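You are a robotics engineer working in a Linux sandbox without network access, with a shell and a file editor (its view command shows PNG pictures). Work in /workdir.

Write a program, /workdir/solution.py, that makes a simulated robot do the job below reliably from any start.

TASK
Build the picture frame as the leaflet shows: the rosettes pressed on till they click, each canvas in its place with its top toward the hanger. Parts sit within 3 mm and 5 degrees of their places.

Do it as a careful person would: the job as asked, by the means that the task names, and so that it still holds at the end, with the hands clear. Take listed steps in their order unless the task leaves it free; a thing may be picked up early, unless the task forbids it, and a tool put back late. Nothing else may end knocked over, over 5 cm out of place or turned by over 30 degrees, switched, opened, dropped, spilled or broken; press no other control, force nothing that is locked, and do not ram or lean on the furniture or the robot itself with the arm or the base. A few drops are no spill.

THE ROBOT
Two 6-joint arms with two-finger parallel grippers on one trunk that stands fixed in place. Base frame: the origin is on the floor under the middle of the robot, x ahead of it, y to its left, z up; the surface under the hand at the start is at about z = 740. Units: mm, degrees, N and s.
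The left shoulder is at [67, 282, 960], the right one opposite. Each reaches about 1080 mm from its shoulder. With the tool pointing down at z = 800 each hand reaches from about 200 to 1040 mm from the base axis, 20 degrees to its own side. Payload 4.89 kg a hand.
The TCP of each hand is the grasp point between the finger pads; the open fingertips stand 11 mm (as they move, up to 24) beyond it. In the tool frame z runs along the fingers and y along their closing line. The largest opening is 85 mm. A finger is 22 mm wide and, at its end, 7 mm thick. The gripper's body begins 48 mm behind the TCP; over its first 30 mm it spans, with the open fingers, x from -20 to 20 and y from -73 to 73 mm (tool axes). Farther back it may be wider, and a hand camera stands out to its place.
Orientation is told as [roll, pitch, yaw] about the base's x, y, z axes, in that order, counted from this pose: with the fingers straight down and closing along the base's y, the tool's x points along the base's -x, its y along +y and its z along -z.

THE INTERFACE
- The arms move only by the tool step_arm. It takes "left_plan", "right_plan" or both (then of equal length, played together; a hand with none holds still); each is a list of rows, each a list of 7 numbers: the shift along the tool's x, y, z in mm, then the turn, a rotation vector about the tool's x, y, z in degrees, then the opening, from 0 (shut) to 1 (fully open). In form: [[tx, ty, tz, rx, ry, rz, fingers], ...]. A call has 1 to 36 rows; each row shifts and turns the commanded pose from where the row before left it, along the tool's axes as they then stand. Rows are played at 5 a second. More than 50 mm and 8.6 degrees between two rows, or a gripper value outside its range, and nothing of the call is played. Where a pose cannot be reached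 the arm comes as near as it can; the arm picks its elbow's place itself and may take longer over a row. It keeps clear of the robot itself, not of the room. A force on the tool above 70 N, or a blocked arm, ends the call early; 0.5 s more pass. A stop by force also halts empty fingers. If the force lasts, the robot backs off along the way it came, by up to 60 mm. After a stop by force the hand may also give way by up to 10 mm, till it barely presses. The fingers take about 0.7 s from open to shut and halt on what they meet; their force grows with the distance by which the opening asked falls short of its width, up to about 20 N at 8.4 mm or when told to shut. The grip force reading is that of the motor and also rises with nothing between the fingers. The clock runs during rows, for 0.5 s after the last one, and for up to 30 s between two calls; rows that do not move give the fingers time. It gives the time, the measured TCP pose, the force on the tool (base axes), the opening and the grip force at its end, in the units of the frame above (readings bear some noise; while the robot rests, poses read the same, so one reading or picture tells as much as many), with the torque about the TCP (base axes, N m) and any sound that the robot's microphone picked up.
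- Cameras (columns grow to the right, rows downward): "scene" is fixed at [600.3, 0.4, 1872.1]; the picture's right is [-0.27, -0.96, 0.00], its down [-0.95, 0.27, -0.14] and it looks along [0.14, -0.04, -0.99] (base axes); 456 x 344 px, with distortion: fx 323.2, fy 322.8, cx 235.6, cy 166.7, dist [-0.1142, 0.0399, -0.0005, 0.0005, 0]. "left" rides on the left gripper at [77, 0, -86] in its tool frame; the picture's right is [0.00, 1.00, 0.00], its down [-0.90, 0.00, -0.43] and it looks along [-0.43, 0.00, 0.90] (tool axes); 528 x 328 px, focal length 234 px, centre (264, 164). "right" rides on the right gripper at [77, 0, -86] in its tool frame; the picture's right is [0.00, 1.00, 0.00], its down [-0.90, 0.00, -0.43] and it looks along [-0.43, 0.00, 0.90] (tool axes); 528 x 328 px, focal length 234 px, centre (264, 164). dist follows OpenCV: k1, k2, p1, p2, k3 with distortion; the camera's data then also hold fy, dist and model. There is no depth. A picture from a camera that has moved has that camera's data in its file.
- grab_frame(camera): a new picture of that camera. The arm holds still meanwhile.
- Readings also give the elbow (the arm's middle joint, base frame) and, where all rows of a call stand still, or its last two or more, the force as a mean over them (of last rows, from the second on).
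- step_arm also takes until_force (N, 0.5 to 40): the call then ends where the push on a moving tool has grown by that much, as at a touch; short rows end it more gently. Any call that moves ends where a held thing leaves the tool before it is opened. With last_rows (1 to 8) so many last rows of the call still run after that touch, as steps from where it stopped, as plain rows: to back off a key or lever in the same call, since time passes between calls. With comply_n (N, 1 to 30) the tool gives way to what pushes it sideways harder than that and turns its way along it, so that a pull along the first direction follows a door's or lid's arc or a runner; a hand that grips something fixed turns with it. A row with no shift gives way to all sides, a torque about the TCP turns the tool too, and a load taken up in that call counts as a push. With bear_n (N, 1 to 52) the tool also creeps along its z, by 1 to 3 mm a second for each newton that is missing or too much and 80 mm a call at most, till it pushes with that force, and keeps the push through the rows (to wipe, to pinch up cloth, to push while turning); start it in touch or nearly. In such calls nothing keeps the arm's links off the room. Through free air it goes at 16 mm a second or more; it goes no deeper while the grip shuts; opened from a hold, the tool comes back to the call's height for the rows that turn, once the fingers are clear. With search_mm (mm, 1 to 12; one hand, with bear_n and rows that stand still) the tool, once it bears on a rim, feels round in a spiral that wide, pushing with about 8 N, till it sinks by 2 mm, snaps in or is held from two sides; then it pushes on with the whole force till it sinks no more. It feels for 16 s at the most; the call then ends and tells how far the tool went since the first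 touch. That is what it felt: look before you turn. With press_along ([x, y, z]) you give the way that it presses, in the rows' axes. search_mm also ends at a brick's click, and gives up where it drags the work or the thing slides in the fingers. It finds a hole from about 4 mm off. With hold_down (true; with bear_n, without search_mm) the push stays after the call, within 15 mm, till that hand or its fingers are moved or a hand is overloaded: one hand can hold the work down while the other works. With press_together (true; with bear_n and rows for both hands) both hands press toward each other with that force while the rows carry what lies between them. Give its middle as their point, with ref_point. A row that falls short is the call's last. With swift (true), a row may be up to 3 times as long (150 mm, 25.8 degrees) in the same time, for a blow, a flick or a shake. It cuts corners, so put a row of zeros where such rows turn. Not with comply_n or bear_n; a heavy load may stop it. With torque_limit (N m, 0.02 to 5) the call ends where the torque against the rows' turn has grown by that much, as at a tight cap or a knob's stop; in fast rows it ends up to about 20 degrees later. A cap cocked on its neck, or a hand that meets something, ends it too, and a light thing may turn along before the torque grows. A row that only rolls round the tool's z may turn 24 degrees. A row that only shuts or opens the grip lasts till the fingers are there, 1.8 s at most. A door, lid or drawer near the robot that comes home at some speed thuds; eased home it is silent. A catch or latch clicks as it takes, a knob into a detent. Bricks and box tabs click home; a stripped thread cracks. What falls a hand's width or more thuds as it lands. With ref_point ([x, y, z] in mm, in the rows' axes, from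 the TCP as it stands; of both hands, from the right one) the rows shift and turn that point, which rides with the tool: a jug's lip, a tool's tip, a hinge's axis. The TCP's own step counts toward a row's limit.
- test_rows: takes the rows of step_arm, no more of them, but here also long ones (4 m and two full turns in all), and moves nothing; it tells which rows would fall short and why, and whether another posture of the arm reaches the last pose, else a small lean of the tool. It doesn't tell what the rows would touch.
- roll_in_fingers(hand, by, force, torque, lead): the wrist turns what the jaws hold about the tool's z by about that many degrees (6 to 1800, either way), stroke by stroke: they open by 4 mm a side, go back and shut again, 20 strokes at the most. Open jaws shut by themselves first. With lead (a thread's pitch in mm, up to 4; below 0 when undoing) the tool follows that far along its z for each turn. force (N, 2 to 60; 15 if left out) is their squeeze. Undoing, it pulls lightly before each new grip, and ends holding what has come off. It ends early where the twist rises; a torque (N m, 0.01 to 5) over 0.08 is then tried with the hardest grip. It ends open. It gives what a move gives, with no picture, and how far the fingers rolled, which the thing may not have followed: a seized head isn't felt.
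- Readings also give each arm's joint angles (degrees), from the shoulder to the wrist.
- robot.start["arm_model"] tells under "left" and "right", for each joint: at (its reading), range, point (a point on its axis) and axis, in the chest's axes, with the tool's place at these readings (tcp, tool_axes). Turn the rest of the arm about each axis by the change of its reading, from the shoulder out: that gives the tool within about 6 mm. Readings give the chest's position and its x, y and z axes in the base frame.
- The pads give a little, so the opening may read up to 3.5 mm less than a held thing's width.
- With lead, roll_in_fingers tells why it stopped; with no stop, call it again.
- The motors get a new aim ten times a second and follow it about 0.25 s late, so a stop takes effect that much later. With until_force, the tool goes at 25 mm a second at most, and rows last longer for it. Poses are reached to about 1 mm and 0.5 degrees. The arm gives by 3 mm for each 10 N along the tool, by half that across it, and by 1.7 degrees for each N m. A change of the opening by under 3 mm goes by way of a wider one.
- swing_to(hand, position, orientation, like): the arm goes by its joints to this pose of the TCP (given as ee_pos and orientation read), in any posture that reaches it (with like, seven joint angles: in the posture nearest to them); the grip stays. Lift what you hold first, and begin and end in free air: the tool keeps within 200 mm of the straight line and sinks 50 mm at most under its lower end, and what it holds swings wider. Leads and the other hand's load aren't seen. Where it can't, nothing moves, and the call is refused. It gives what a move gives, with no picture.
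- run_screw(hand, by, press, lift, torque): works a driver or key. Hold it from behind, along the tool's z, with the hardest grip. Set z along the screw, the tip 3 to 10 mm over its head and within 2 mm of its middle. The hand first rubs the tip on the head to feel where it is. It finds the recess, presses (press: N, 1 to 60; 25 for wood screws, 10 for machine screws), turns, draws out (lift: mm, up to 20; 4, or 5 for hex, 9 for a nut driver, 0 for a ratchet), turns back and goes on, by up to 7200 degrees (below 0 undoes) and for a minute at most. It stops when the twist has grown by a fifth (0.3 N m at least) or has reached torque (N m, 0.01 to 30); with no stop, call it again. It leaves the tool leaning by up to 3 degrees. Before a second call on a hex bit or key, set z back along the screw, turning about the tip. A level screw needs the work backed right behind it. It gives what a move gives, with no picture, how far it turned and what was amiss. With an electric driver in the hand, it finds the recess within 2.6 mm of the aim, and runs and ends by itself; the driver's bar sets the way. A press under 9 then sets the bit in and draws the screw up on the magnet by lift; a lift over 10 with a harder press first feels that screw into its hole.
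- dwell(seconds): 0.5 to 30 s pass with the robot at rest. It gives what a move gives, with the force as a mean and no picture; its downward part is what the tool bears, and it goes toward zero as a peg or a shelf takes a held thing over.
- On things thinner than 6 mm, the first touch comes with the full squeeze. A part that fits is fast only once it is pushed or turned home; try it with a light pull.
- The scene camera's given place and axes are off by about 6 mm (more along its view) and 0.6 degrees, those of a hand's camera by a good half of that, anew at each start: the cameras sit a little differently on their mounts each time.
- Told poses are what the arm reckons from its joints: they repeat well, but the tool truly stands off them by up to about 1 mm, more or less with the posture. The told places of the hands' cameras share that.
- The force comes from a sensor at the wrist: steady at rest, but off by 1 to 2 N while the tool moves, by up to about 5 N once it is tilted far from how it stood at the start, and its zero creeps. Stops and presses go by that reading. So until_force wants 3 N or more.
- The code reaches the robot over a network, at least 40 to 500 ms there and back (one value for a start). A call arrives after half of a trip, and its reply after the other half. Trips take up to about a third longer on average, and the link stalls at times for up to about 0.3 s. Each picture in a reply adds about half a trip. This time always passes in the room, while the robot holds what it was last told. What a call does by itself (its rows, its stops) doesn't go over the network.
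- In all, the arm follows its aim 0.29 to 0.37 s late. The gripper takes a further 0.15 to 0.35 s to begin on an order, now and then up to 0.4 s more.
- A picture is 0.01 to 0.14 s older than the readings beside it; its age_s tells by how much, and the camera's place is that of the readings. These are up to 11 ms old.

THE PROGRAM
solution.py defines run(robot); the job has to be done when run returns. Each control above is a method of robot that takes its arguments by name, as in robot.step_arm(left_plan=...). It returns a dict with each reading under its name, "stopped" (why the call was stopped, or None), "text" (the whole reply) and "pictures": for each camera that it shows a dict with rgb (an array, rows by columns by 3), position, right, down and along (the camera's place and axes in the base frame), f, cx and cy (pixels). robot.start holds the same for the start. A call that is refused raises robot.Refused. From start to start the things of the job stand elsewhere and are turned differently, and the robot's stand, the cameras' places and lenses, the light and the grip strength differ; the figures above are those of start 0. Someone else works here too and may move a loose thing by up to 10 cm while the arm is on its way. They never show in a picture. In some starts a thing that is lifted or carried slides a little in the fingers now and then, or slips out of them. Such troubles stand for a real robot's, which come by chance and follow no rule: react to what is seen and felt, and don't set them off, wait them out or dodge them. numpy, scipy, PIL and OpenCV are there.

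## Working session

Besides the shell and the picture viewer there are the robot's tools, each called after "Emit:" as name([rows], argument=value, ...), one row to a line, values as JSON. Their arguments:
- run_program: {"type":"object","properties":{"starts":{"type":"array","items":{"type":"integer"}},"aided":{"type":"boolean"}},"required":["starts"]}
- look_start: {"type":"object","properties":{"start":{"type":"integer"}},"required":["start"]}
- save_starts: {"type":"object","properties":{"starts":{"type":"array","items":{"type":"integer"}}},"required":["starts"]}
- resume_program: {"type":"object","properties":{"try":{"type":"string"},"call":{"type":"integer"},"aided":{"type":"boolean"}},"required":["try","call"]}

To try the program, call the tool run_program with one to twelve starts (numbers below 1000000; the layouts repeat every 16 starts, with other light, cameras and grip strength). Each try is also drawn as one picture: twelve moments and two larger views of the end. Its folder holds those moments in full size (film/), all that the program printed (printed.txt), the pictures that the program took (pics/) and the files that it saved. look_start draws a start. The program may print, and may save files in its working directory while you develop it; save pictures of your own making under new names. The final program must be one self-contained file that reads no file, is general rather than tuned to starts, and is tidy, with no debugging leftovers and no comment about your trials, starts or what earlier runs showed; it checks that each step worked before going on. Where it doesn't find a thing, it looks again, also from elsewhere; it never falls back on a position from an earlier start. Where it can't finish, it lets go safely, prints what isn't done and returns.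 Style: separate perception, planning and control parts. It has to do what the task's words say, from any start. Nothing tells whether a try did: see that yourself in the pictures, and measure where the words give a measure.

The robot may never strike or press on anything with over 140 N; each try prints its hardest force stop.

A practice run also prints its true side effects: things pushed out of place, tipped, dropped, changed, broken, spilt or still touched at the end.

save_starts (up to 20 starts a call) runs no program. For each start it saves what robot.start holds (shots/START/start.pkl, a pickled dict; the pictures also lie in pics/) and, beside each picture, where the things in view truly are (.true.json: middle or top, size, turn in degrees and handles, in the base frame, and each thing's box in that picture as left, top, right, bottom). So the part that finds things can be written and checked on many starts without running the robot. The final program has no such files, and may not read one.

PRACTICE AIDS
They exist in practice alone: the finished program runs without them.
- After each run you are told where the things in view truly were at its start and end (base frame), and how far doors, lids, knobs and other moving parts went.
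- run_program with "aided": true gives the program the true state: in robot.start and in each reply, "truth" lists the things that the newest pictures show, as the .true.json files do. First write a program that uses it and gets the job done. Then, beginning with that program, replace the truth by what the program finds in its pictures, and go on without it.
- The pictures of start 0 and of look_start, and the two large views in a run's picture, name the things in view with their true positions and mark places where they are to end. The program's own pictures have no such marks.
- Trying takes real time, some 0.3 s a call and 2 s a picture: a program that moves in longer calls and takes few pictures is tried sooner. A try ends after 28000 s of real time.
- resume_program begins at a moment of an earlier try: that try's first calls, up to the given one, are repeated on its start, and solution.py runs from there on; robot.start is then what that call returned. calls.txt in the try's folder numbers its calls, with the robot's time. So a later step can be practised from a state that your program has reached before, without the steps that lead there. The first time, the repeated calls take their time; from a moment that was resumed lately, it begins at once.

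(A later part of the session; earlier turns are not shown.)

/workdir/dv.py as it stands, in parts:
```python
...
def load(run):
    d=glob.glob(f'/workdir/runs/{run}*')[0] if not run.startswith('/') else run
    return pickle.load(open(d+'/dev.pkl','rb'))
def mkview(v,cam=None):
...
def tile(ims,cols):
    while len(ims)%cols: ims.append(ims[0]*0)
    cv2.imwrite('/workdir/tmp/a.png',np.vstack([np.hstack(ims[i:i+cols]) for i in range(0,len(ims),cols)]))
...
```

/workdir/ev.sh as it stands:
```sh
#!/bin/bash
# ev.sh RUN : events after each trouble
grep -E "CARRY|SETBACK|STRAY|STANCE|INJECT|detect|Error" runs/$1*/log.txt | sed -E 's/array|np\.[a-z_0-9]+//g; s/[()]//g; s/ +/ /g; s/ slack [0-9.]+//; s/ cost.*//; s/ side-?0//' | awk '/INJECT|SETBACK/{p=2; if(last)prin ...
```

Emit:
run_program(starts=[200,201,202,203,204,205,206,207,208,209,210,211])

```text
start 200: the program ran to its end; ended at 906 s after 413 calls; force stops 0; side effects: none; picture: runs/026_start200/film.png
truly, at the start (base frame, mm): backing board middle [855.0, -73.0, 754.0], turned -93.0 degrees; long frame rail middle [662.0, -138.0, 747.0], turned -85.0 degrees; short frame rail middle [891.0, -305.0, 747.0], turned 5.0 degrees; long frame rail middle [726.0, -94.0, 747.0], turned -91.0 degrees; short frame rail middle [882.0, -365.0, 747.0], turned -3.0 degrees; long divider middle [1031.0, -68.0, 746.0], turned 93.0 degrees; short divider middle [807.0, -452.0, 746.0], turned -176.0 degrees; short divider middle [717.0, -527.0, 746.0], turned -121.0 degrees; small hill canvas middle [987.0, 152.0, 749.0], turned -76.0 degrees; small palm canvas middle [751.0, 130.0, 749.0], turned 124.0 degrees; small sunflower canvas middle [882.0, 149.0, 749.0], turned 49.0 degrees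; small harbour canvas middle [978.0, 308.0, 749.0], turned -177.0 degrees; small cat canvas middle [758.0, 282.0, 749.0], turned 98.0 degrees; small poppy canvas middle [658.0, 267.0, 749.0], turned 167.0 degrees; corner rosette middle [798.0, -255.0, 747.0], turned 83.0 degrees; corner rosette middle [837.0, -566.0, 747.0], turned -170.0 degrees
truly, at the end (base frame, mm): backing board middle [856.0, -73.0, 754.0], turned -93.0 degrees; long frame rail middle [912.0, -77.0, 755.0], turned 87.0 degrees; short frame rail middle [852.0, 55.0, 755.0], turned 177.0 degrees; long frame rail middle [776.0, -68.0, 755.0], turned 87.0 degrees; short frame rail middle [837.0, -199.0, 755.0], turned -3.0 degrees; long divider middle [844.0, -71.0, 754.0], turned -93.0 degrees; short divider middle [841.0, -111.0, 754.0], turned 177.0 degrees; short divider middle [847.0, -32.0, 754.0], turned 177.0 degrees; small hill canvas middle [880.0, 6.0, 760.0], turned -93.0 degrees; small palm canvas middle [875.0, -73.0, 760.0], turned -93.0 degrees; small sunflower canvas middle [871.0, -153.0, 760.0], turned -94.0 degrees; small harbour canvas middle [819.0, 9.0, 760.0], turned -94.0 degrees; small cat canvas middle [815.0, -70.0, 760.0], turned -93.0 degrees; small poppy canvas middle [810.0, -151.0, 760.0], turned -93.0 degrees; corner rosette middle [770.0, -196.0, 769.0], turned -3.0 degrees; corner rosette middle [905.0, -203.0, 769.0], turned 86.0 degrees
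the short rail has left the fingers
the right arm was stopped: stopped in row 23 (right hand): the held thing left the tool; the commanded pose is now the measured one
the frame is built
calls 413 views 131 real 1273s (steps 995 pics 135 cpu 84 mem 310)

start 201: the program ran to its end; ended at 673 s after 338 calls; force stops 0; side effects: none; picture: runs/026_start201/film.png
truly, at the start (base frame, mm): backing board middle [853.0, 56.0, 754.0], turned -90.0 degrees; long frame rail middle [650.0, 17.0, 747.0], turned 78.0 degrees; short frame rail middle [754.0, -433.0, 747.0], turned 136.0 degrees; long frame rail middle [729.0, 44.0, 747.0], turned -88.0 degrees; short frame rail middle [939.0, -177.0, 747.0], turned 8.0 degrees; long divider middle [918.0, -115.0, 746.0], turned -177.0 degrees; short divider middle [837.0, -317.0, 746.0], turned 4.0 degrees; short divider middle [681.0, -297.0, 746.0], turned -1.0 degrees; small hill canvas middle [824.0, 300.0, 749.0], turned 41.0 degrees; small palm canvas middle [678.0, 239.0, 749.0], turned -100.0 degrees; small sunflower canvas middle [698.0, 377.0, 749.0], turned -55.0 degrees; small harbour canvas middle [973.0, 246.0, 749.0], turned -160.0 degrees; small cat canvas middle [993.0, 398.0, 749.0], turned -141.0 degrees; small poppy canvas middle [759.0, 494.0, 749.0], turned -123.0 degrees; corner rosette middle [819.0, -200.0, 747.0], turned -41.0 degrees; corner rosette middle [930.0, -315.0, 747.0], turned 167.0 degrees
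truly, at the end (base frame, mm): backing board middle [852.0, 56.0, 754.0], turned -90.0 degrees; long frame rail middle [909.0, 56.0, 755.0], turned -90.0 degrees; short frame rail middle [841.0, 184.0, 755.0], turned 0.0 degrees; long frame rail middle [773.0, 56.0, 755.0], turned 90.0 degrees; short frame rail middle [841.0, -71.0, 755.0], turned 0.0 degrees; long divider middle [841.0, 57.0, 754.0], turned -90.0 degrees; short divider middle [841.0, 17.0, 754.0], turned 180.0 degrees; short divider middle [841.0, 97.0, 754.0], turned 180.0 degrees; small hill canvas middle [871.0, 137.0, 760.0], turned -90.0 degrees; small palm canvas middle [872.0, 58.0, 760.0], turned -90.0 degrees; small sunflower canvas middle [871.0, -22.0, 760.0], turned -90.0 degrees; small harbour canvas middle [811.0, 137.0, 760.0], turned -90.0 degrees; small cat canvas middle [811.0, 58.0, 760.0], turned -90.0 degrees; small poppy canvas middle [810.0, -23.0, 760.0], turned -90.0 degrees; corner rosette middle [773.0, -71.0, 769.0], turned -135.0 degrees; corner rosette middle [908.0, -71.0, 769.0], turned 90.0 degrees
the frame is built
calls 338 views 108 real 997s (steps 764 pics 116 cpu 58 mem 280)

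start 202: the program ran to its end; ended at 853 s after 358 calls; force stops 0; side effects: none; picture: runs/026_start202/film.png
truly, at the start (base frame, mm): backing board middle [864.0, 10.0, 754.0], turned -85.0 degrees; long frame rail middle [654.0, 20.0, 747.0], turned -87.0 degrees; short frame rail middle [738.0, -221.0, 747.0], turned 178.0 degrees; long frame rail middle [728.0, -1.0, 747.0], turned 93.0 degrees; short frame rail middle [961.0, -215.0, 747.0], turned 29.0 degrees; long divider middle [1030.0, 74.0, 746.0], turned 86.0 degrees; short divider middle [932.0, -305.0, 746.0], turned -175.0 degrees; short divider middle [740.0, -480.0, 746.0], turned -27.0 degrees; small hill canvas middle [848.0, 309.0, 749.0], turned -107.0 degrees; small palm canvas middle [686.0, 228.0, 749.0], turned -7.0 degrees; small sunflower canvas middle [943.0, 274.0, 749.0], turned -89.0 degrees; small harbour canvas middle [663.0, 326.0, 749.0], turned -100.0 degrees; small cat canvas middle [882.0, 424.0, 749.0], turned 153.0 degrees; small poppy canvas middle [1039.0, 310.0, 749.0], turned -67.0 degrees; corner rosette middle [726.0, -171.0, 747.0], turned 64.0 degrees; corner rosette middle [751.0, -381.0, 747.0], turned -145.0 degrees
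truly, at the end (base frame, mm): backing board middle [865.0, 11.0, 754.0], turned -85.0 degrees; long frame rail middle [921.0, 16.0, 755.0], turned 95.0 degrees; short frame rail middle [843.0, 137.0, 755.0], turned 5.0 degrees; long frame rail middle [786.0, 5.0, 755.0], turned -85.0 degrees; short frame rail middle [863.0, -117.0, 755.0], turned -175.0 degrees; long divider middle [853.0, 11.0, 754.0], turned 95.0 degrees; short divider middle [857.0, -29.0, 755.0], turned -175.0 degrees; short divider middle [850.0, 51.0, 755.0], turned -175.0 degrees; small hill canvas middle [878.0, 93.0, 760.0], turned -85.0 degrees; small palm canvas middle [884.0, 14.0, 760.0], turned -85.0 degrees; small sunflower canvas middle [890.0, -66.0, 760.0], turned -86.0 degrees; small harbour canvas middle [816.0, 88.0, 760.0], turned -85.0 degrees; small cat canvas middle [822.0, 9.0, 760.0], turned -85.0 degrees; small poppy canvas middle [829.0, -72.0, 760.0], turned -85.0 degrees; corner rosette middle [911.0, 142.0, 769.0], turned 5.0 degrees; corner rosette middle [796.0, -122.0, 769.0], turned 140.0 degrees
the frame is built
calls 358 views 113 real 1118s (steps 854 pics 145 cpu 61 mem 290)

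start 203: the program ran to its end; ended at 693 s after 354 calls; force stops 0; side effects: none; picture: runs/026_start203/film.png
truly, at the start (base frame, mm): backing board middle [843.0, 58.0, 754.0], turned -91.0 degrees; long frame rail middle [667.0, 61.0, 747.0], turned 85.0 degrees; short frame rail middle [838.0, -163.0, 747.0], turned 21.0 degrees; long frame rail middle [721.0, 50.0, 747.0], turned -90.0 degrees; short frame rail middle [974.0, -255.0, 747.0], turned -19.0 degrees; long divider middle [1019.0, 332.0, 746.0], turned 83.0 degrees; short divider middle [887.0, -380.0, 746.0], turned 32.0 degrees; short divider middle [737.0, -440.0, 746.0], turned -22.0 degrees; small hill canvas middle [887.0, 494.0, 749.0], turned -3.0 degrees; small palm canvas middle [664.0, 268.0, 749.0], turned 173.0 degrees; small sunflower canvas middle [898.0, 352.0, 749.0], turned 76.0 degrees; small harbour canvas middle [1002.0, 13.0, 749.0], turned 129.0 degrees; small cat canvas middle [675.0, 436.0, 749.0], turned -66.0 degrees; small poppy canvas middle [798.0, 405.0, 749.0], turned -163.0 degrees; corner rosette middle [651.0, -245.0, 747.0], turned -90.0 degrees; corner rosette middle [841.0, -245.0, 747.0], turned 44.0 degrees
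truly, at the end (base frame, mm): backing board middle [843.0, 58.0, 754.0], turned -91.0 degrees; long frame rail middle [764.0, 59.0, 755.0], turned -91.0 degrees; short frame rail middle [831.0, -70.0, 755.0], turned -1.0 degrees; long frame rail middle [900.0, 57.0, 755.0], turned 89.0 degrees; short frame rail middle [834.0, 186.0, 755.0], turned -1.0 degrees; long divider middle [833.0, 58.0, 754.0], turned -91.0 degrees; short divider middle [832.0, 18.0, 754.0], turned -1.0 degrees; short divider middle [834.0, 97.0, 754.0], turned 179.0 degrees; small hill canvas middle [865.0, 138.0, 760.0], turned -91.0 degrees; small palm canvas middle [864.0, 57.0, 760.0], turned -91.0 degrees; small sunflower canvas middle [861.0, -21.0, 760.0], turned -91.0 degrees; small harbour canvas middle [803.0, 137.0, 760.0], turned -91.0 degrees; small cat canvas middle [802.0, 58.0, 760.0], turned -91.0 degrees; small poppy canvas middle [800.0, -22.0, 760.0], turned -91.0 degrees; corner rosette middle [767.0, 186.0, 769.0], turned 178.0 degrees; corner rosette middle [898.0, -71.0, 769.0], turned -45.0 degrees
the frame is built
calls 354 views 113 real 981s (steps 757 pics 107 cpu 61 mem 288)

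start 204: the program ran to its end; ended at 750 s after 369 calls; force stops 0; side effects: none; picture: runs/026_start204/film.png
truly, at the start (base frame, mm): backing board middle [866.0, 43.0, 754.0], turned -89.0 degrees; long frame rail middle [652.0, 0.0, 747.0], turned -93.0 degrees; short frame rail middle [871.0, -146.0, 747.0], turned -10.0 degrees; long frame rail middle [718.0, 18.0, 747.0], turned -96.0 degrees; short frame rail middle [932.0, -208.0, 747.0], turned -5.0 degrees; long divider middle [1004.0, 120.0, 746.0], turned -92.0 degrees; short divider middle [809.0, -276.0, 746.0], turned 79.0 degrees; short divider middle [904.0, -297.0, 746.0], turned 135.0 degrees; small hill canvas middle [844.0, 439.0, 749.0], turned 63.0 degrees; small palm canvas middle [916.0, 260.0, 749.0], turned 95.0 degrees; small sunflower canvas middle [836.0, 284.0, 749.0], turned -68.0 degrees; small harbour canvas middle [955.0, 405.0, 749.0], turned 34.0 degrees; small cat canvas middle [700.0, 394.0, 749.0], turned -90.0 degrees; small poppy canvas middle [693.0, 263.0, 749.0], turned 100.0 degrees; corner rosette middle [850.0, -435.0, 747.0], turned 44.0 degrees; corner rosette middle [729.0, -163.0, 747.0], turned 52.0 degrees
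truly, at the end (base frame, mm): backing board middle [867.0, 43.0, 754.0], turned -88.0 degrees; long frame rail middle [923.0, 45.0, 755.0], turned 91.0 degrees; short frame rail middle [851.0, 170.0, 755.0], turned 2.0 degrees; long frame rail middle [788.0, 41.0, 755.0], turned 92.0 degrees; short frame rail middle [859.0, -85.0, 755.0], turned 2.0 degrees; long divider middle [855.0, 43.0, 754.0], turned -89.0 degrees; short divider middle [854.0, 83.0, 754.0], turned 1.0 degrees; short divider middle [856.0, 4.0, 754.0], turned 2.0 degrees; small hill canvas middle [884.0, 124.0, 760.0], turned -88.0 degrees; small palm canvas middle [886.0, 44.0, 760.0], turned -88.0 degrees; small sunflower canvas middle [887.0, -36.0, 760.0], turned -88.0 degrees; small harbour canvas middle [823.0, 122.0, 760.0], turned -88.0 degrees; small cat canvas middle [825.0, 42.0, 760.0], turned -89.0 degrees; small poppy canvas middle [827.0, -39.0, 760.0], turned -89.0 degrees; corner rosette middle [926.0, -83.0, 769.0], turned -44.0 degrees; corner rosette middle [920.0, 172.0, 769.0], turned -46.0 degrees
the frame is built
calls 369 views 113 real 1042s (steps 822 pics 112 cpu 61 mem 287)

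start 205: the program ran to its end; ended at 951 s after 374 calls; force stops 0; side effects: none; picture: runs/026_start205/film.png
truly, at the start (base frame, mm): backing board middle [869.0, -20.0, 754.0], turned -90.0 degrees; long frame rail middle [661.0, -32.0, 747.0], turned -88.0 degrees; short frame rail middle [925.0, -211.0, 747.0], turned 1.0 degrees; long frame rail middle [741.0, -26.0, 747.0], turned -87.0 degrees; short frame rail middle [875.0, -293.0, 747.0], turned 6.0 degrees; long divider middle [1007.0, -3.0, 746.0], turned 88.0 degrees; short divider middle [960.0, -408.0, 746.0], turned -17.0 degrees; short divider middle [768.0, -372.0, 746.0], turned 91.0 degrees; small hill canvas middle [701.0, 398.0, 749.0], turned -107.0 degrees; small palm canvas middle [817.0, 317.0, 749.0], turned -8.0 degrees; small sunflower canvas middle [834.0, 468.0, 749.0], turned 121.0 degrees; small harbour canvas middle [927.0, 359.0, 749.0], turned 179.0 degrees; small cat canvas middle [883.0, 202.0, 749.0], turned -2.0 degrees; small poppy canvas middle [987.0, 192.0, 749.0], turned 156.0 degrees; corner rosette middle [691.0, -354.0, 747.0], turned -23.0 degrees; corner rosette middle [673.0, -211.0, 747.0], turned 50.0 degrees
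truly, at the end (base frame, mm): backing board middle [867.0, -19.0, 754.0], turned -91.0 degrees; long frame rail middle [924.0, -20.0, 755.0], turned 89.0 degrees; short frame rail middle [855.0, -146.0, 755.0], turned -1.0 degrees; long frame rail middle [788.0, -18.0, 755.0], turned 89.0 degrees; short frame rail middle [858.0, 109.0, 755.0], turned 179.0 degrees; long divider middle [856.0, -17.0, 754.0], turned -90.0 degrees; short divider middle [856.0, 22.0, 755.0], turned -1.0 degrees; short divider middle [855.0, -58.0, 755.0], turned -1.0 degrees; small hill canvas middle [887.0, 62.0, 760.0], turned -91.0 degrees; small palm canvas middle [886.0, -18.0, 760.0], turned -91.0 degrees; small sunflower canvas middle [884.0, -98.0, 760.0], turned -91.0 degrees; small harbour canvas middle [826.0, 63.0, 760.0], turned -91.0 degrees; small cat canvas middle [825.0, -17.0, 760.0], turned -91.0 degrees; small poppy canvas middle [825.0, -97.0, 760.0], turned -90.0 degrees; corner rosette middle [790.0, 110.0, 769.0], turned -92.0 degrees; corner rosette middle [925.0, 108.0, 769.0], turned -46.0 degrees
the left arm was stopped: stopped in row 36 (left hand): the held thing left the tool; the commanded pose is now the measured one
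the frame is built
calls 374 views 119 real 1244s (steps 962 pics 166 cpu 77 mem 300)

start 206: the program ran to its end; ended at 800 s after 392 calls; force stops 0; side effects: none; picture: runs/026_start206/film.png
truly, at the start (base frame, mm): backing board middle [851.0, 86.0, 754.0], turned -91.0 degrees; long frame rail middle [656.0, 85.0, 747.0], turned -94.0 degrees; short frame rail middle [822.0, -112.0, 747.0], turned -7.0 degrees; long frame rail middle [720.0, 86.0, 747.0], turned -93.0 degrees; short frame rail middle [817.0, -361.0, 747.0], turned 149.0 degrees; long divider middle [979.0, 156.0, 746.0], turned -96.0 degrees; short divider middle [1025.0, 27.0, 746.0], turned 95.0 degrees; short divider middle [698.0, -155.0, 746.0], turned -85.0 degrees; small hill canvas middle [843.0, 452.0, 749.0], turned 105.0 degrees; small palm canvas middle [711.0, 297.0, 749.0], turned 149.0 degrees; small sunflower canvas middle [963.0, 504.0, 749.0], turned 21.0 degrees; small harbour canvas middle [961.0, 354.0, 749.0], turned -14.0 degrees; small cat canvas middle [687.0, 440.0, 749.0], turned 139.0 degrees; small poppy canvas middle [830.0, 333.0, 749.0], turned 13.0 degrees; corner rosette middle [951.0, -123.0, 747.0], turned 65.0 degrees; corner rosette middle [748.0, -225.0, 747.0], turned 98.0 degrees
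truly, at the end (base frame, mm): backing board middle [852.0, 86.0, 754.0], turned -91.0 degrees; long frame rail middle [773.0, 88.0, 755.0], turned 89.0 degrees; short frame rail middle [843.0, 215.0, 755.0], turned 179.0 degrees; long frame rail middle [909.0, 85.0, 755.0], turned 89.0 degrees; short frame rail middle [839.0, -41.0, 755.0], turned -1.0 degrees; long divider middle [841.0, 88.0, 754.0], turned -91.0 degrees; short divider middle [842.0, 128.0, 755.0], turned 179.0 degrees; short divider middle [840.0, 48.0, 755.0], turned 179.0 degrees; small hill canvas middle [873.0, 167.0, 760.0], turned -91.0 degrees; small palm canvas middle [872.0, 88.0, 760.0], turned -91.0 degrees; small sunflower canvas middle [870.0, 8.0, 760.0], turned -91.0 degrees; small harbour canvas middle [811.0, 168.0, 760.0], turned -91.0 degrees; small cat canvas middle [811.0, 89.0, 760.0], turned -91.0 degrees; small poppy canvas middle [809.0, 8.0, 760.0], turned -91.0 degrees; corner rosette middle [906.0, -42.0, 769.0], turned 87.0 degrees; corner rosette middle [911.0, 213.0, 769.0], turned 44.0 degrees
the frame is built
calls 392 views 121 real 1152s (steps 923 pics 108 cpu 68 mem 300)

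start 207: the program ran to its end; ended at 789 s after 366 calls; force stops 0; side effects: none; picture: runs/026_start207/film.png
truly, at the start (base frame, mm): backing board middle [850.0, -48.0, 754.0], turned 87.0 degrees; long frame rail middle [667.0, -120.0, 747.0], turned -85.0 degrees; short frame rail middle [806.0, -243.0, 747.0], turned 4.0 degrees; long frame rail middle [721.0, -50.0, 747.0], turned -90.0 degrees; short frame rail middle [823.0, -302.0, 747.0], turned 169.0 degrees; long divider middle [1008.0, -27.0, 746.0], turned -108.0 degrees; short divider middle [886.0, -369.0, 746.0], turned -17.0 degrees; short divider middle [976.0, -278.0, 746.0], turned -51.0 degrees; small hill canvas middle [1047.0, 282.0, 749.0], turned -100.0 degrees; small palm canvas middle [821.0, 176.0, 749.0], turned 176.0 degrees; small sunflower canvas middle [864.0, 382.0, 749.0], turned -44.0 degrees; small harbour canvas middle [708.0, 353.0, 749.0], turned -110.0 degrees; small cat canvas middle [725.0, 182.0, 749.0], turned -155.0 degrees; small poppy canvas middle [925.0, 240.0, 749.0], turned 133.0 degrees; corner rosette middle [702.0, -299.0, 747.0], turned -136.0 degrees; corner rosette middle [764.0, -374.0, 747.0], turned 25.0 degrees
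truly, at the end (base frame, mm): backing board middle [851.0, -47.0, 754.0], turned 87.0 degrees; long frame rail middle [930.0, -52.0, 755.0], turned -94.0 degrees; short frame rail middle [870.0, 79.0, 755.0], turned 177.0 degrees; long frame rail middle [794.0, -44.0, 755.0], turned -93.0 degrees; short frame rail middle [854.0, -175.0, 755.0], turned 177.0 degrees; long divider middle [863.0, -48.0, 754.0], turned -93.0 degrees; short divider middle [860.0, -87.0, 754.0], turned -3.0 degrees; short divider middle [864.0, -8.0, 754.0], turned -3.0 degrees; small hill canvas middle [827.0, -126.0, 760.0], turned 87.0 degrees; small palm canvas middle [831.0, -46.0, 760.0], turned 87.0 degrees; small sunflower canvas middle [836.0, 34.0, 760.0], turned 87.0 degrees; small harbour canvas middle [887.0, -130.0, 760.0], turned 87.0 degrees; small cat canvas middle [892.0, -50.0, 760.0], turned 86.0 degrees; small poppy canvas middle [897.0, 30.0, 760.0], turned 86.0 degrees; corner rosette middle [937.0, 76.0, 769.0], turned -140.0 degrees; corner rosette middle [787.0, -171.0, 769.0], turned 132.0 degrees
the long rail is not where it was
the frame is built
calls 366 views 115 real 1187s (steps 939 pics 118 cpu 64 mem 294)

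start 208: the program ran to its end; ended at 1016 s after 405 calls; force stops 0; side effects: none; picture: runs/026_start208/film.png
truly, at the start (base frame, mm): backing board middle [906.0, -50.0, 754.0], turned -90.0 degrees; long frame rail middle [715.0, -81.0, 747.0], turned -85.0 degrees; short frame rail middle [936.0, -232.0, 747.0], turned 2.0 degrees; long frame rail middle [782.0, -15.0, 747.0], turned -89.0 degrees; short frame rail middle [917.0, -326.0, 747.0], turned -41.0 degrees; long divider middle [1041.0, 38.0, 746.0], turned -86.0 degrees; short divider middle [751.0, -367.0, 746.0], turned -122.0 degrees; short divider middle [716.0, -512.0, 746.0], turned 74.0 degrees; small hill canvas middle [751.0, 299.0, 749.0], turned -105.0 degrees; small palm canvas middle [982.0, 162.0, 749.0], turned 88.0 degrees; small sunflower canvas middle [1008.0, 365.0, 749.0], turned -40.0 degrees; small harbour canvas middle [726.0, 188.0, 749.0], turned 136.0 degrees; small cat canvas middle [867.0, 262.0, 749.0], turned 4.0 degrees; small poppy canvas middle [891.0, 165.0, 749.0], turned 132.0 degrees; corner rosette middle [787.0, -267.0, 747.0], turned -52.0 degrees; corner rosette middle [975.0, -495.0, 747.0], turned 52.0 degrees
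truly, at the end (base frame, mm): backing board middle [906.0, -50.0, 754.0], turned -90.0 degrees; long frame rail middle [826.0, -50.0, 755.0], turned 90.0 degrees; short frame rail middle [895.0, -177.0, 755.0], turned 1.0 degrees; long frame rail middle [962.0, -49.0, 755.0], turned -90.0 degrees; short frame rail middle [894.0, 78.0, 755.0], turned 0.0 degrees; long divider middle [894.0, -49.0, 754.0], turned -90.0 degrees; short divider middle [894.0, -9.0, 754.0], turned -180.0 degrees; short divider middle [894.0, -89.0, 754.0], turned 0.0 degrees; small hill canvas middle [923.0, 31.0, 760.0], turned -90.0 degrees; small palm canvas middle [924.0, -50.0, 760.0], turned -90.0 degrees; small sunflower canvas middle [924.0, -128.0, 760.0], turned -90.0 degrees; small harbour canvas middle [863.0, 30.0, 760.0], turned -90.0 degrees; small cat canvas middle [864.0, -49.0, 760.0], turned -90.0 degrees; small poppy canvas middle [864.0, -129.0, 760.0], turned -90.0 degrees; corner rosette middle [826.0, 77.0, 769.0], turned -136.0 degrees; corner rosette middle [963.0, -177.0, 769.0], turned 135.0 degrees
the short divider is not where it was
the frame is built
calls 405 views 127 real 1266s (steps 992 pics 163 cpu 69 mem 305)

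start 209: the program ran to its end; ended at 846 s after 382 calls; force stops 0; side effects: none; picture: runs/026_start209/film.png
truly, at the start (base frame, mm): backing board middle [856.0, 8.0, 754.0], turned -90.0 degrees; long frame rail middle [669.0, -48.0, 747.0], turned 85.0 degrees; short frame rail middle [862.0, -206.0, 747.0], turned 4.0 degrees; long frame rail middle [731.0, 3.0, 747.0], turned -90.0 degrees; short frame rail middle [879.0, -260.0, 747.0], turned 0.0 degrees; long divider middle [994.0, -16.0, 746.0], turned -97.0 degrees; short divider middle [840.0, -318.0, 746.0], turned 8.0 degrees; short divider middle [756.0, -431.0, 746.0], turned -149.0 degrees; small hill canvas middle [785.0, 301.0, 749.0], turned -58.0 degrees; small palm canvas middle [942.0, 194.0, 749.0], turned -1.0 degrees; small sunflower canvas middle [890.0, 307.0, 749.0], turned -156.0 degrees; small harbour canvas middle [863.0, 406.0, 749.0], turned -60.0 degrees; small cat canvas middle [675.0, 379.0, 749.0], turned 8.0 degrees; small poppy canvas middle [685.0, 215.0, 749.0], turned -70.0 degrees; corner rosette middle [1105.0, -207.0, 747.0], turned 145.0 degrees; corner rosette middle [726.0, -190.0, 747.0], turned 39.0 degrees
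truly, at the end (base frame, mm): backing board middle [855.0, 8.0, 754.0], turned -91.0 degrees; long frame rail middle [912.0, 7.0, 755.0], turned -91.0 degrees; short frame rail middle [842.0, -119.0, 755.0], turned -1.0 degrees; long frame rail middle [776.0, 9.0, 755.0], turned -91.0 degrees; short frame rail middle [846.0, 136.0, 755.0], turned 179.0 degrees; long divider middle [843.0, 10.0, 754.0], turned -91.0 degrees; short divider middle [843.0, -31.0, 754.0], turned 179.0 degrees; short divider middle [844.0, 49.0, 754.0], turned 179.0 degrees; small hill canvas middle [877.0, 89.0, 760.0], turned -91.0 degrees; small palm canvas middle [874.0, 8.0, 760.0], turned -91.0 degrees; small sunflower canvas middle [871.0, -72.0, 760.0], turned -91.0 degrees; small harbour canvas middle [814.0, 90.0, 760.0], turned -91.0 degrees; small cat canvas middle [812.0, 10.0, 760.0], turned -91.0 degrees; small poppy canvas middle [811.0, -71.0, 760.0], turned -91.0 degrees; corner rosette middle [914.0, 135.0, 769.0], turned 44.0 degrees; corner rosette middle [778.0, 137.0, 769.0], turned -46.0 degrees
the long rail has left the fingers
the frame is built
calls 382 views 123 real 1144s (steps 864 pics 139 cpu 83 mem 305)

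start 210: the program ran to its end; ended at 985 s after 399 calls; force stops 0; side effects: none; picture: runs/026_start210/film.png
truly, at the start (base frame, mm): backing board middle [852.0, 106.0, 754.0], turned -90.0 degrees; long frame rail middle [665.0, 85.0, 747.0], turned -93.0 degrees; short frame rail middle [881.0, -140.0, 747.0], turned 6.0 degrees; long frame rail middle [727.0, 122.0, 747.0], turned -93.0 degrees; short frame rail middle [727.0, -410.0, 747.0], turned 74.0 degrees; long divider middle [989.0, 73.0, 746.0], turned 84.0 degrees; short divider middle [891.0, -336.0, 746.0], turned -83.0 degrees; short divider middle [735.0, -131.0, 746.0], turned -46.0 degrees; small hill canvas middle [811.0, 348.0, 749.0], turned 177.0 degrees; small palm canvas middle [665.0, 379.0, 749.0], turned 138.0 degrees; small sunflower canvas middle [930.0, 570.0, 749.0], turned -14.0 degrees; small harbour canvas middle [1057.0, 356.0, 749.0], turned 168.0 degrees; small cat canvas middle [950.0, 424.0, 749.0], turned -115.0 degrees; small poppy canvas middle [738.0, 563.0, 749.0], turned 119.0 degrees; corner rosette middle [740.0, -234.0, 747.0], turned -95.0 degrees; corner rosette middle [762.0, -290.0, 747.0], turned 101.0 degrees
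truly, at the end (base frame, mm): backing board middle [847.0, 108.0, 754.0], turned -90.0 degrees; long frame rail middle [768.0, 108.0, 755.0], turned 90.0 degrees; short frame rail middle [835.0, 236.0, 755.0], turned 1.0 degrees; long frame rail middle [903.0, 109.0, 755.0], turned 90.0 degrees; short frame rail middle [836.0, -19.0, 755.0], turned 1.0 degrees; long divider middle [836.0, 108.0, 754.0], turned 90.0 degrees; short divider middle [837.0, 68.0, 754.0], turned -180.0 degrees; short divider middle [836.0, 147.0, 754.0], turned -179.0 degrees; small hill canvas middle [866.0, 188.0, 760.0], turned -90.0 degrees; small palm canvas middle [866.0, 108.0, 760.0], turned -90.0 degrees; small sunflower canvas middle [867.0, 28.0, 760.0], turned -90.0 degrees; small harbour canvas middle [805.0, 187.0, 760.0], turned -89.0 degrees; small cat canvas middle [806.0, 107.0, 760.0], turned -89.0 degrees; small poppy canvas middle [806.0, 27.0, 760.0], turned -90.0 degrees; corner rosette middle [767.0, 235.0, 769.0], turned -134.0 degrees; corner rosette middle [769.0, -20.0, 769.0], turned 27.0 degrees
the hill canvas is not where it was
the palm canvas has left the fingers
the frame is built
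calls 399 views 126 real 1269s (steps 1000 pics 153 cpu 70 mem 305)

start 211: the program ran to its end; ended at 734 s after 354 calls; force stops 0; side effects: none; picture: runs/026_start211/film.png
truly, at the start (base frame, mm): backing board middle [856.0, 0.0, 754.0], turned -90.0 degrees; long frame rail middle [663.0, -31.0, 747.0], turned -89.0 degrees; short frame rail middle [963.0, -204.0, 747.0], turned 1.0 degrees; long frame rail middle [728.0, -1.0, 747.0], turned -93.0 degrees; short frame rail middle [917.0, -283.0, 747.0], turned -18.0 degrees; long divider middle [1003.0, 22.0, 746.0], turned 89.0 degrees; short divider middle [1027.0, -372.0, 746.0], turned -180.0 degrees; short divider middle [702.0, -369.0, 746.0], turned 158.0 degrees; small hill canvas middle [940.0, 283.0, 749.0], turned 121.0 degrees; small palm canvas middle [713.0, 198.0, 749.0], turned 105.0 degrees; small sunflower canvas middle [706.0, 359.0, 749.0], turned -96.0 degrees; small harbour canvas middle [906.0, 191.0, 749.0], turned -16.0 degrees; small cat canvas middle [802.0, 422.0, 749.0], turned 26.0 degrees; small poppy canvas middle [815.0, 215.0, 749.0], turned 88.0 degrees; corner rosette middle [674.0, -459.0, 747.0], turned -123.0 degrees; corner rosette middle [809.0, -229.0, 747.0], turned -160.0 degrees
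truly, at the end (base frame, mm): backing board middle [855.0, 1.0, 754.0], turned -90.0 degrees; long frame rail middle [912.0, 1.0, 755.0], turned 90.0 degrees; short frame rail middle [844.0, 129.0, 755.0], turned 0.0 degrees; long frame rail middle [776.0, 1.0, 755.0], turned 90.0 degrees; short frame rail middle [844.0, -127.0, 755.0], turned 180.0 degrees; long divider middle [844.0, 2.0, 754.0], turned 90.0 degrees; short divider middle [844.0, 42.0, 754.0], turned 180.0 degrees; short divider middle [844.0, -38.0, 754.0], turned 0.0 degrees; small hill canvas middle [874.0, 82.0, 760.0], turned -90.0 degrees; small palm canvas middle [875.0, 2.0, 760.0], turned -90.0 degrees; small sunflower canvas middle [874.0, -77.0, 760.0], turned -90.0 degrees; small harbour canvas middle [814.0, 82.0, 760.0], turned -90.0 degrees; small cat canvas middle [814.0, 3.0, 760.0], turned -90.0 degrees; small poppy canvas middle [813.0, -78.0, 760.0], turned -90.0 degrees; corner rosette middle [777.0, 128.0, 769.0], turned 134.0 degrees; corner rosette middle [776.0, -126.0, 769.0], turned 134.0 degrees
the long divider is not where it was
the frame is built
calls 354 views 116 real 1031s (steps 790 pics 116 cpu 66 mem 294)
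```

```bash
cd /workdir; ls runs/026_start200 runs/026_start200/film; tail -3 runs/026_start200/calls.txt | cut -c1-300; ls *.py tmp/*.py | tr '\n' ' '; for s in 200 205 209 210; do W=170 ./ev.sh 026_start$s | grep -A6 SETBACK | head -16; echo; done
```

```text
runs/026_start200:
calls.txt
dev.pkl
film
film.png
log.txt
pics
printed.txt
solution.py

runs/026_start200/film:
00_0s.png
01_22s.png
02_70s.png
03_100s.png
04_155s.png
05_221s.png
06_283s.png
07_397s.png
08_495s.png
09_614s.png
10_848s.png
11_906s.png
411 894.3 s grab_frame
412 898.5 s step_arm
413 906.1 s step_arm
dv.py ex1.py show.py sm.py sol.py solution.py tmp/ba.py tmp/core.py tmp/cs.py tmp/drift.py tmp/e1.py tmp/e2.py tmp/e3.py tmp/e4.py tmp/ed.py tmp/exp_old.py tmp/fitb.py tmp/fitb2.py tmp/fitp.py tmp/g1.py tmp/h1.py tmp/h2.py tmp/hb.py tmp/hr.py tmp/l.py tmp/lf.py tmp/mem.py tmp/mkmotifs.py tmp/mot.py tmp/mot2.py tmp/mot3.py tmp/o.py tmp/recal.py tmp/rr.py tmp/rv.py tmp/s1.py tmp/s2.py tmp/s3.py tmp/s4.py tmp/s5.py tmp/sv.py tmp/t.py tmp/t1.py tmp/t10.py tmp/t11.py tmp/t12.py tmp/t13.py tmp/t14.py tmp/t15.py tmp/t16.py tmp/t2.py tmp/t5.py tmp/t6.py tmp/t7.py tmp/t8.py tmp/t9.py tmp/unused.py tmp/z.py tmp/zb.py xlib.py [92] SETBACK the short rail has left the fingers
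[94] detect ['short rail', [885.0, -351.0], 170, 0.83]
[100] STANCE short rail [37, 38, 39] [ 885. -351.] z0.0 tilt 0 1.02
[100] CARRY short rail [ 884.85 -350.75] right x0 yaw0 lean0 w23 -> right rail
[123] CARRY short rail [ 891.17 -305.39] right x1 yaw180 lean7 w23 -> left rail
[218] STANCE long divider [69, 70, 71] [ 961. -262.] z0.0 tilt 0 0.91
[218] CARRY long divider [ 960.52 -261.65] right x-19 yaw180 lean7 w8 -> long divider
--
[296] SETBACK the right arm was stopped: stopped in row 23 right hand: the held thing left the tool; the commanded pose is now the measured one
[298] detect []
[300] detect []
[302] detect []
[302] STRAY palm canvas [93, 94, 95] ['palm canvas', [825.17, 14.01, 761.69], 4, 'tilt', 0, 1.03]
[309] STANCE palm canvas [96, 97, 98] [825. 15.] z21.7 tilt 0 0.95
[309] CARRY palm canvas [824.64 14.56] right x0 yaw0 lean0 w50 -> palm canvas

[344] SETBACK the left arm was stopped: stopped in row 36 left hand: the held thing left the tool; the commanded pose is now the measured one
[346] detect ['poppy canvas', [914.0, 203.0], -78, 0.95]
[352] STANCE poppy canvas [109, 110, 111] [914. 203.] z0.0 tilt 0 0.60
[352] STRAY poppy canvas [109, 110, 111] ['poppy canvas', [913.66, 202.52, 740. ], -78, 'tilt', 0, 0.6, 'poppy canvas', [913.66, 202.52, 740. ], -78, 'tilt', 0, 0.6, 'pop
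[352] CARRY poppy canvas [913.3 202.7] left x2 yaw0 lean-7 w50 -> poppy canvas

[59] SETBACK the long rail has left the fingers
[61] detect []
[63] detect []
[65] detect []
[65] STRAY long rail [26, 27, 28] ['long rail', [779.14, 2.65, 749.85], 101, 'tilt', 7, 0.68, 'long rail', [598.74, -24.37, 740. ], 90, 'tilt', 0, 0.11]
[71] STANCE long rail [29, 30, 31] [779. 3.] z9.9 tilt 8 0.83
[71] CARRY long rail [779.33 3.23] left x50 yaw180 lean0 w23 -> bottom rail

[277] SETBACK the hill canvas is not where it was
[279] detect ['hill canvas', [852.0, 435.0], -174, 0.88]
[285] STANCE hill canvas [85, 86, 87] [852. 434.] z0.0 tilt 0 1.00
[285] CARRY hill canvas [851.61 433.91] left x0 yaw180 lean0 w50 -> hill canvas
[300] CARRY palm canvas [663.3 379.72] left x0 yaw0 lean0 w50 -> palm canvas
[307] SETBACK the palm canvas has left the fingers
[309] detect ['palm canvas', [667.0, 382.0], 144, 0.86]
[315] STANCE palm canvas [96, 97, 98] [667. 381.] z0.0 tilt 0 0.92
[315] CARRY palm canvas [666.96 381.06] left x0 yaw0 lean0 w50 -> palm canvas
[330] CARRY cat canvas [952.36 424.38] left x0 yaw0 lean0 w50 -> cat canvas
```

```bash
cd /workdir && python3 - <<'P'
import cv2,glob,pickle,numpy as np,sys
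from dv import *
ims=[]
for d in sorted(glob.glob('runs/026_start*')):
    D=pickle.load(open(d+'/dev.pkl','rb')); v=D['views'][-2]
    im=np.ascontiguousarray(v['rgb'][...,::-1]); cv2.putText(im,d[-3:],(4,16),0,.55,(0,0,255),2); ims.append(im)
tile(ims,3)
P
```

```text
(no output)
```

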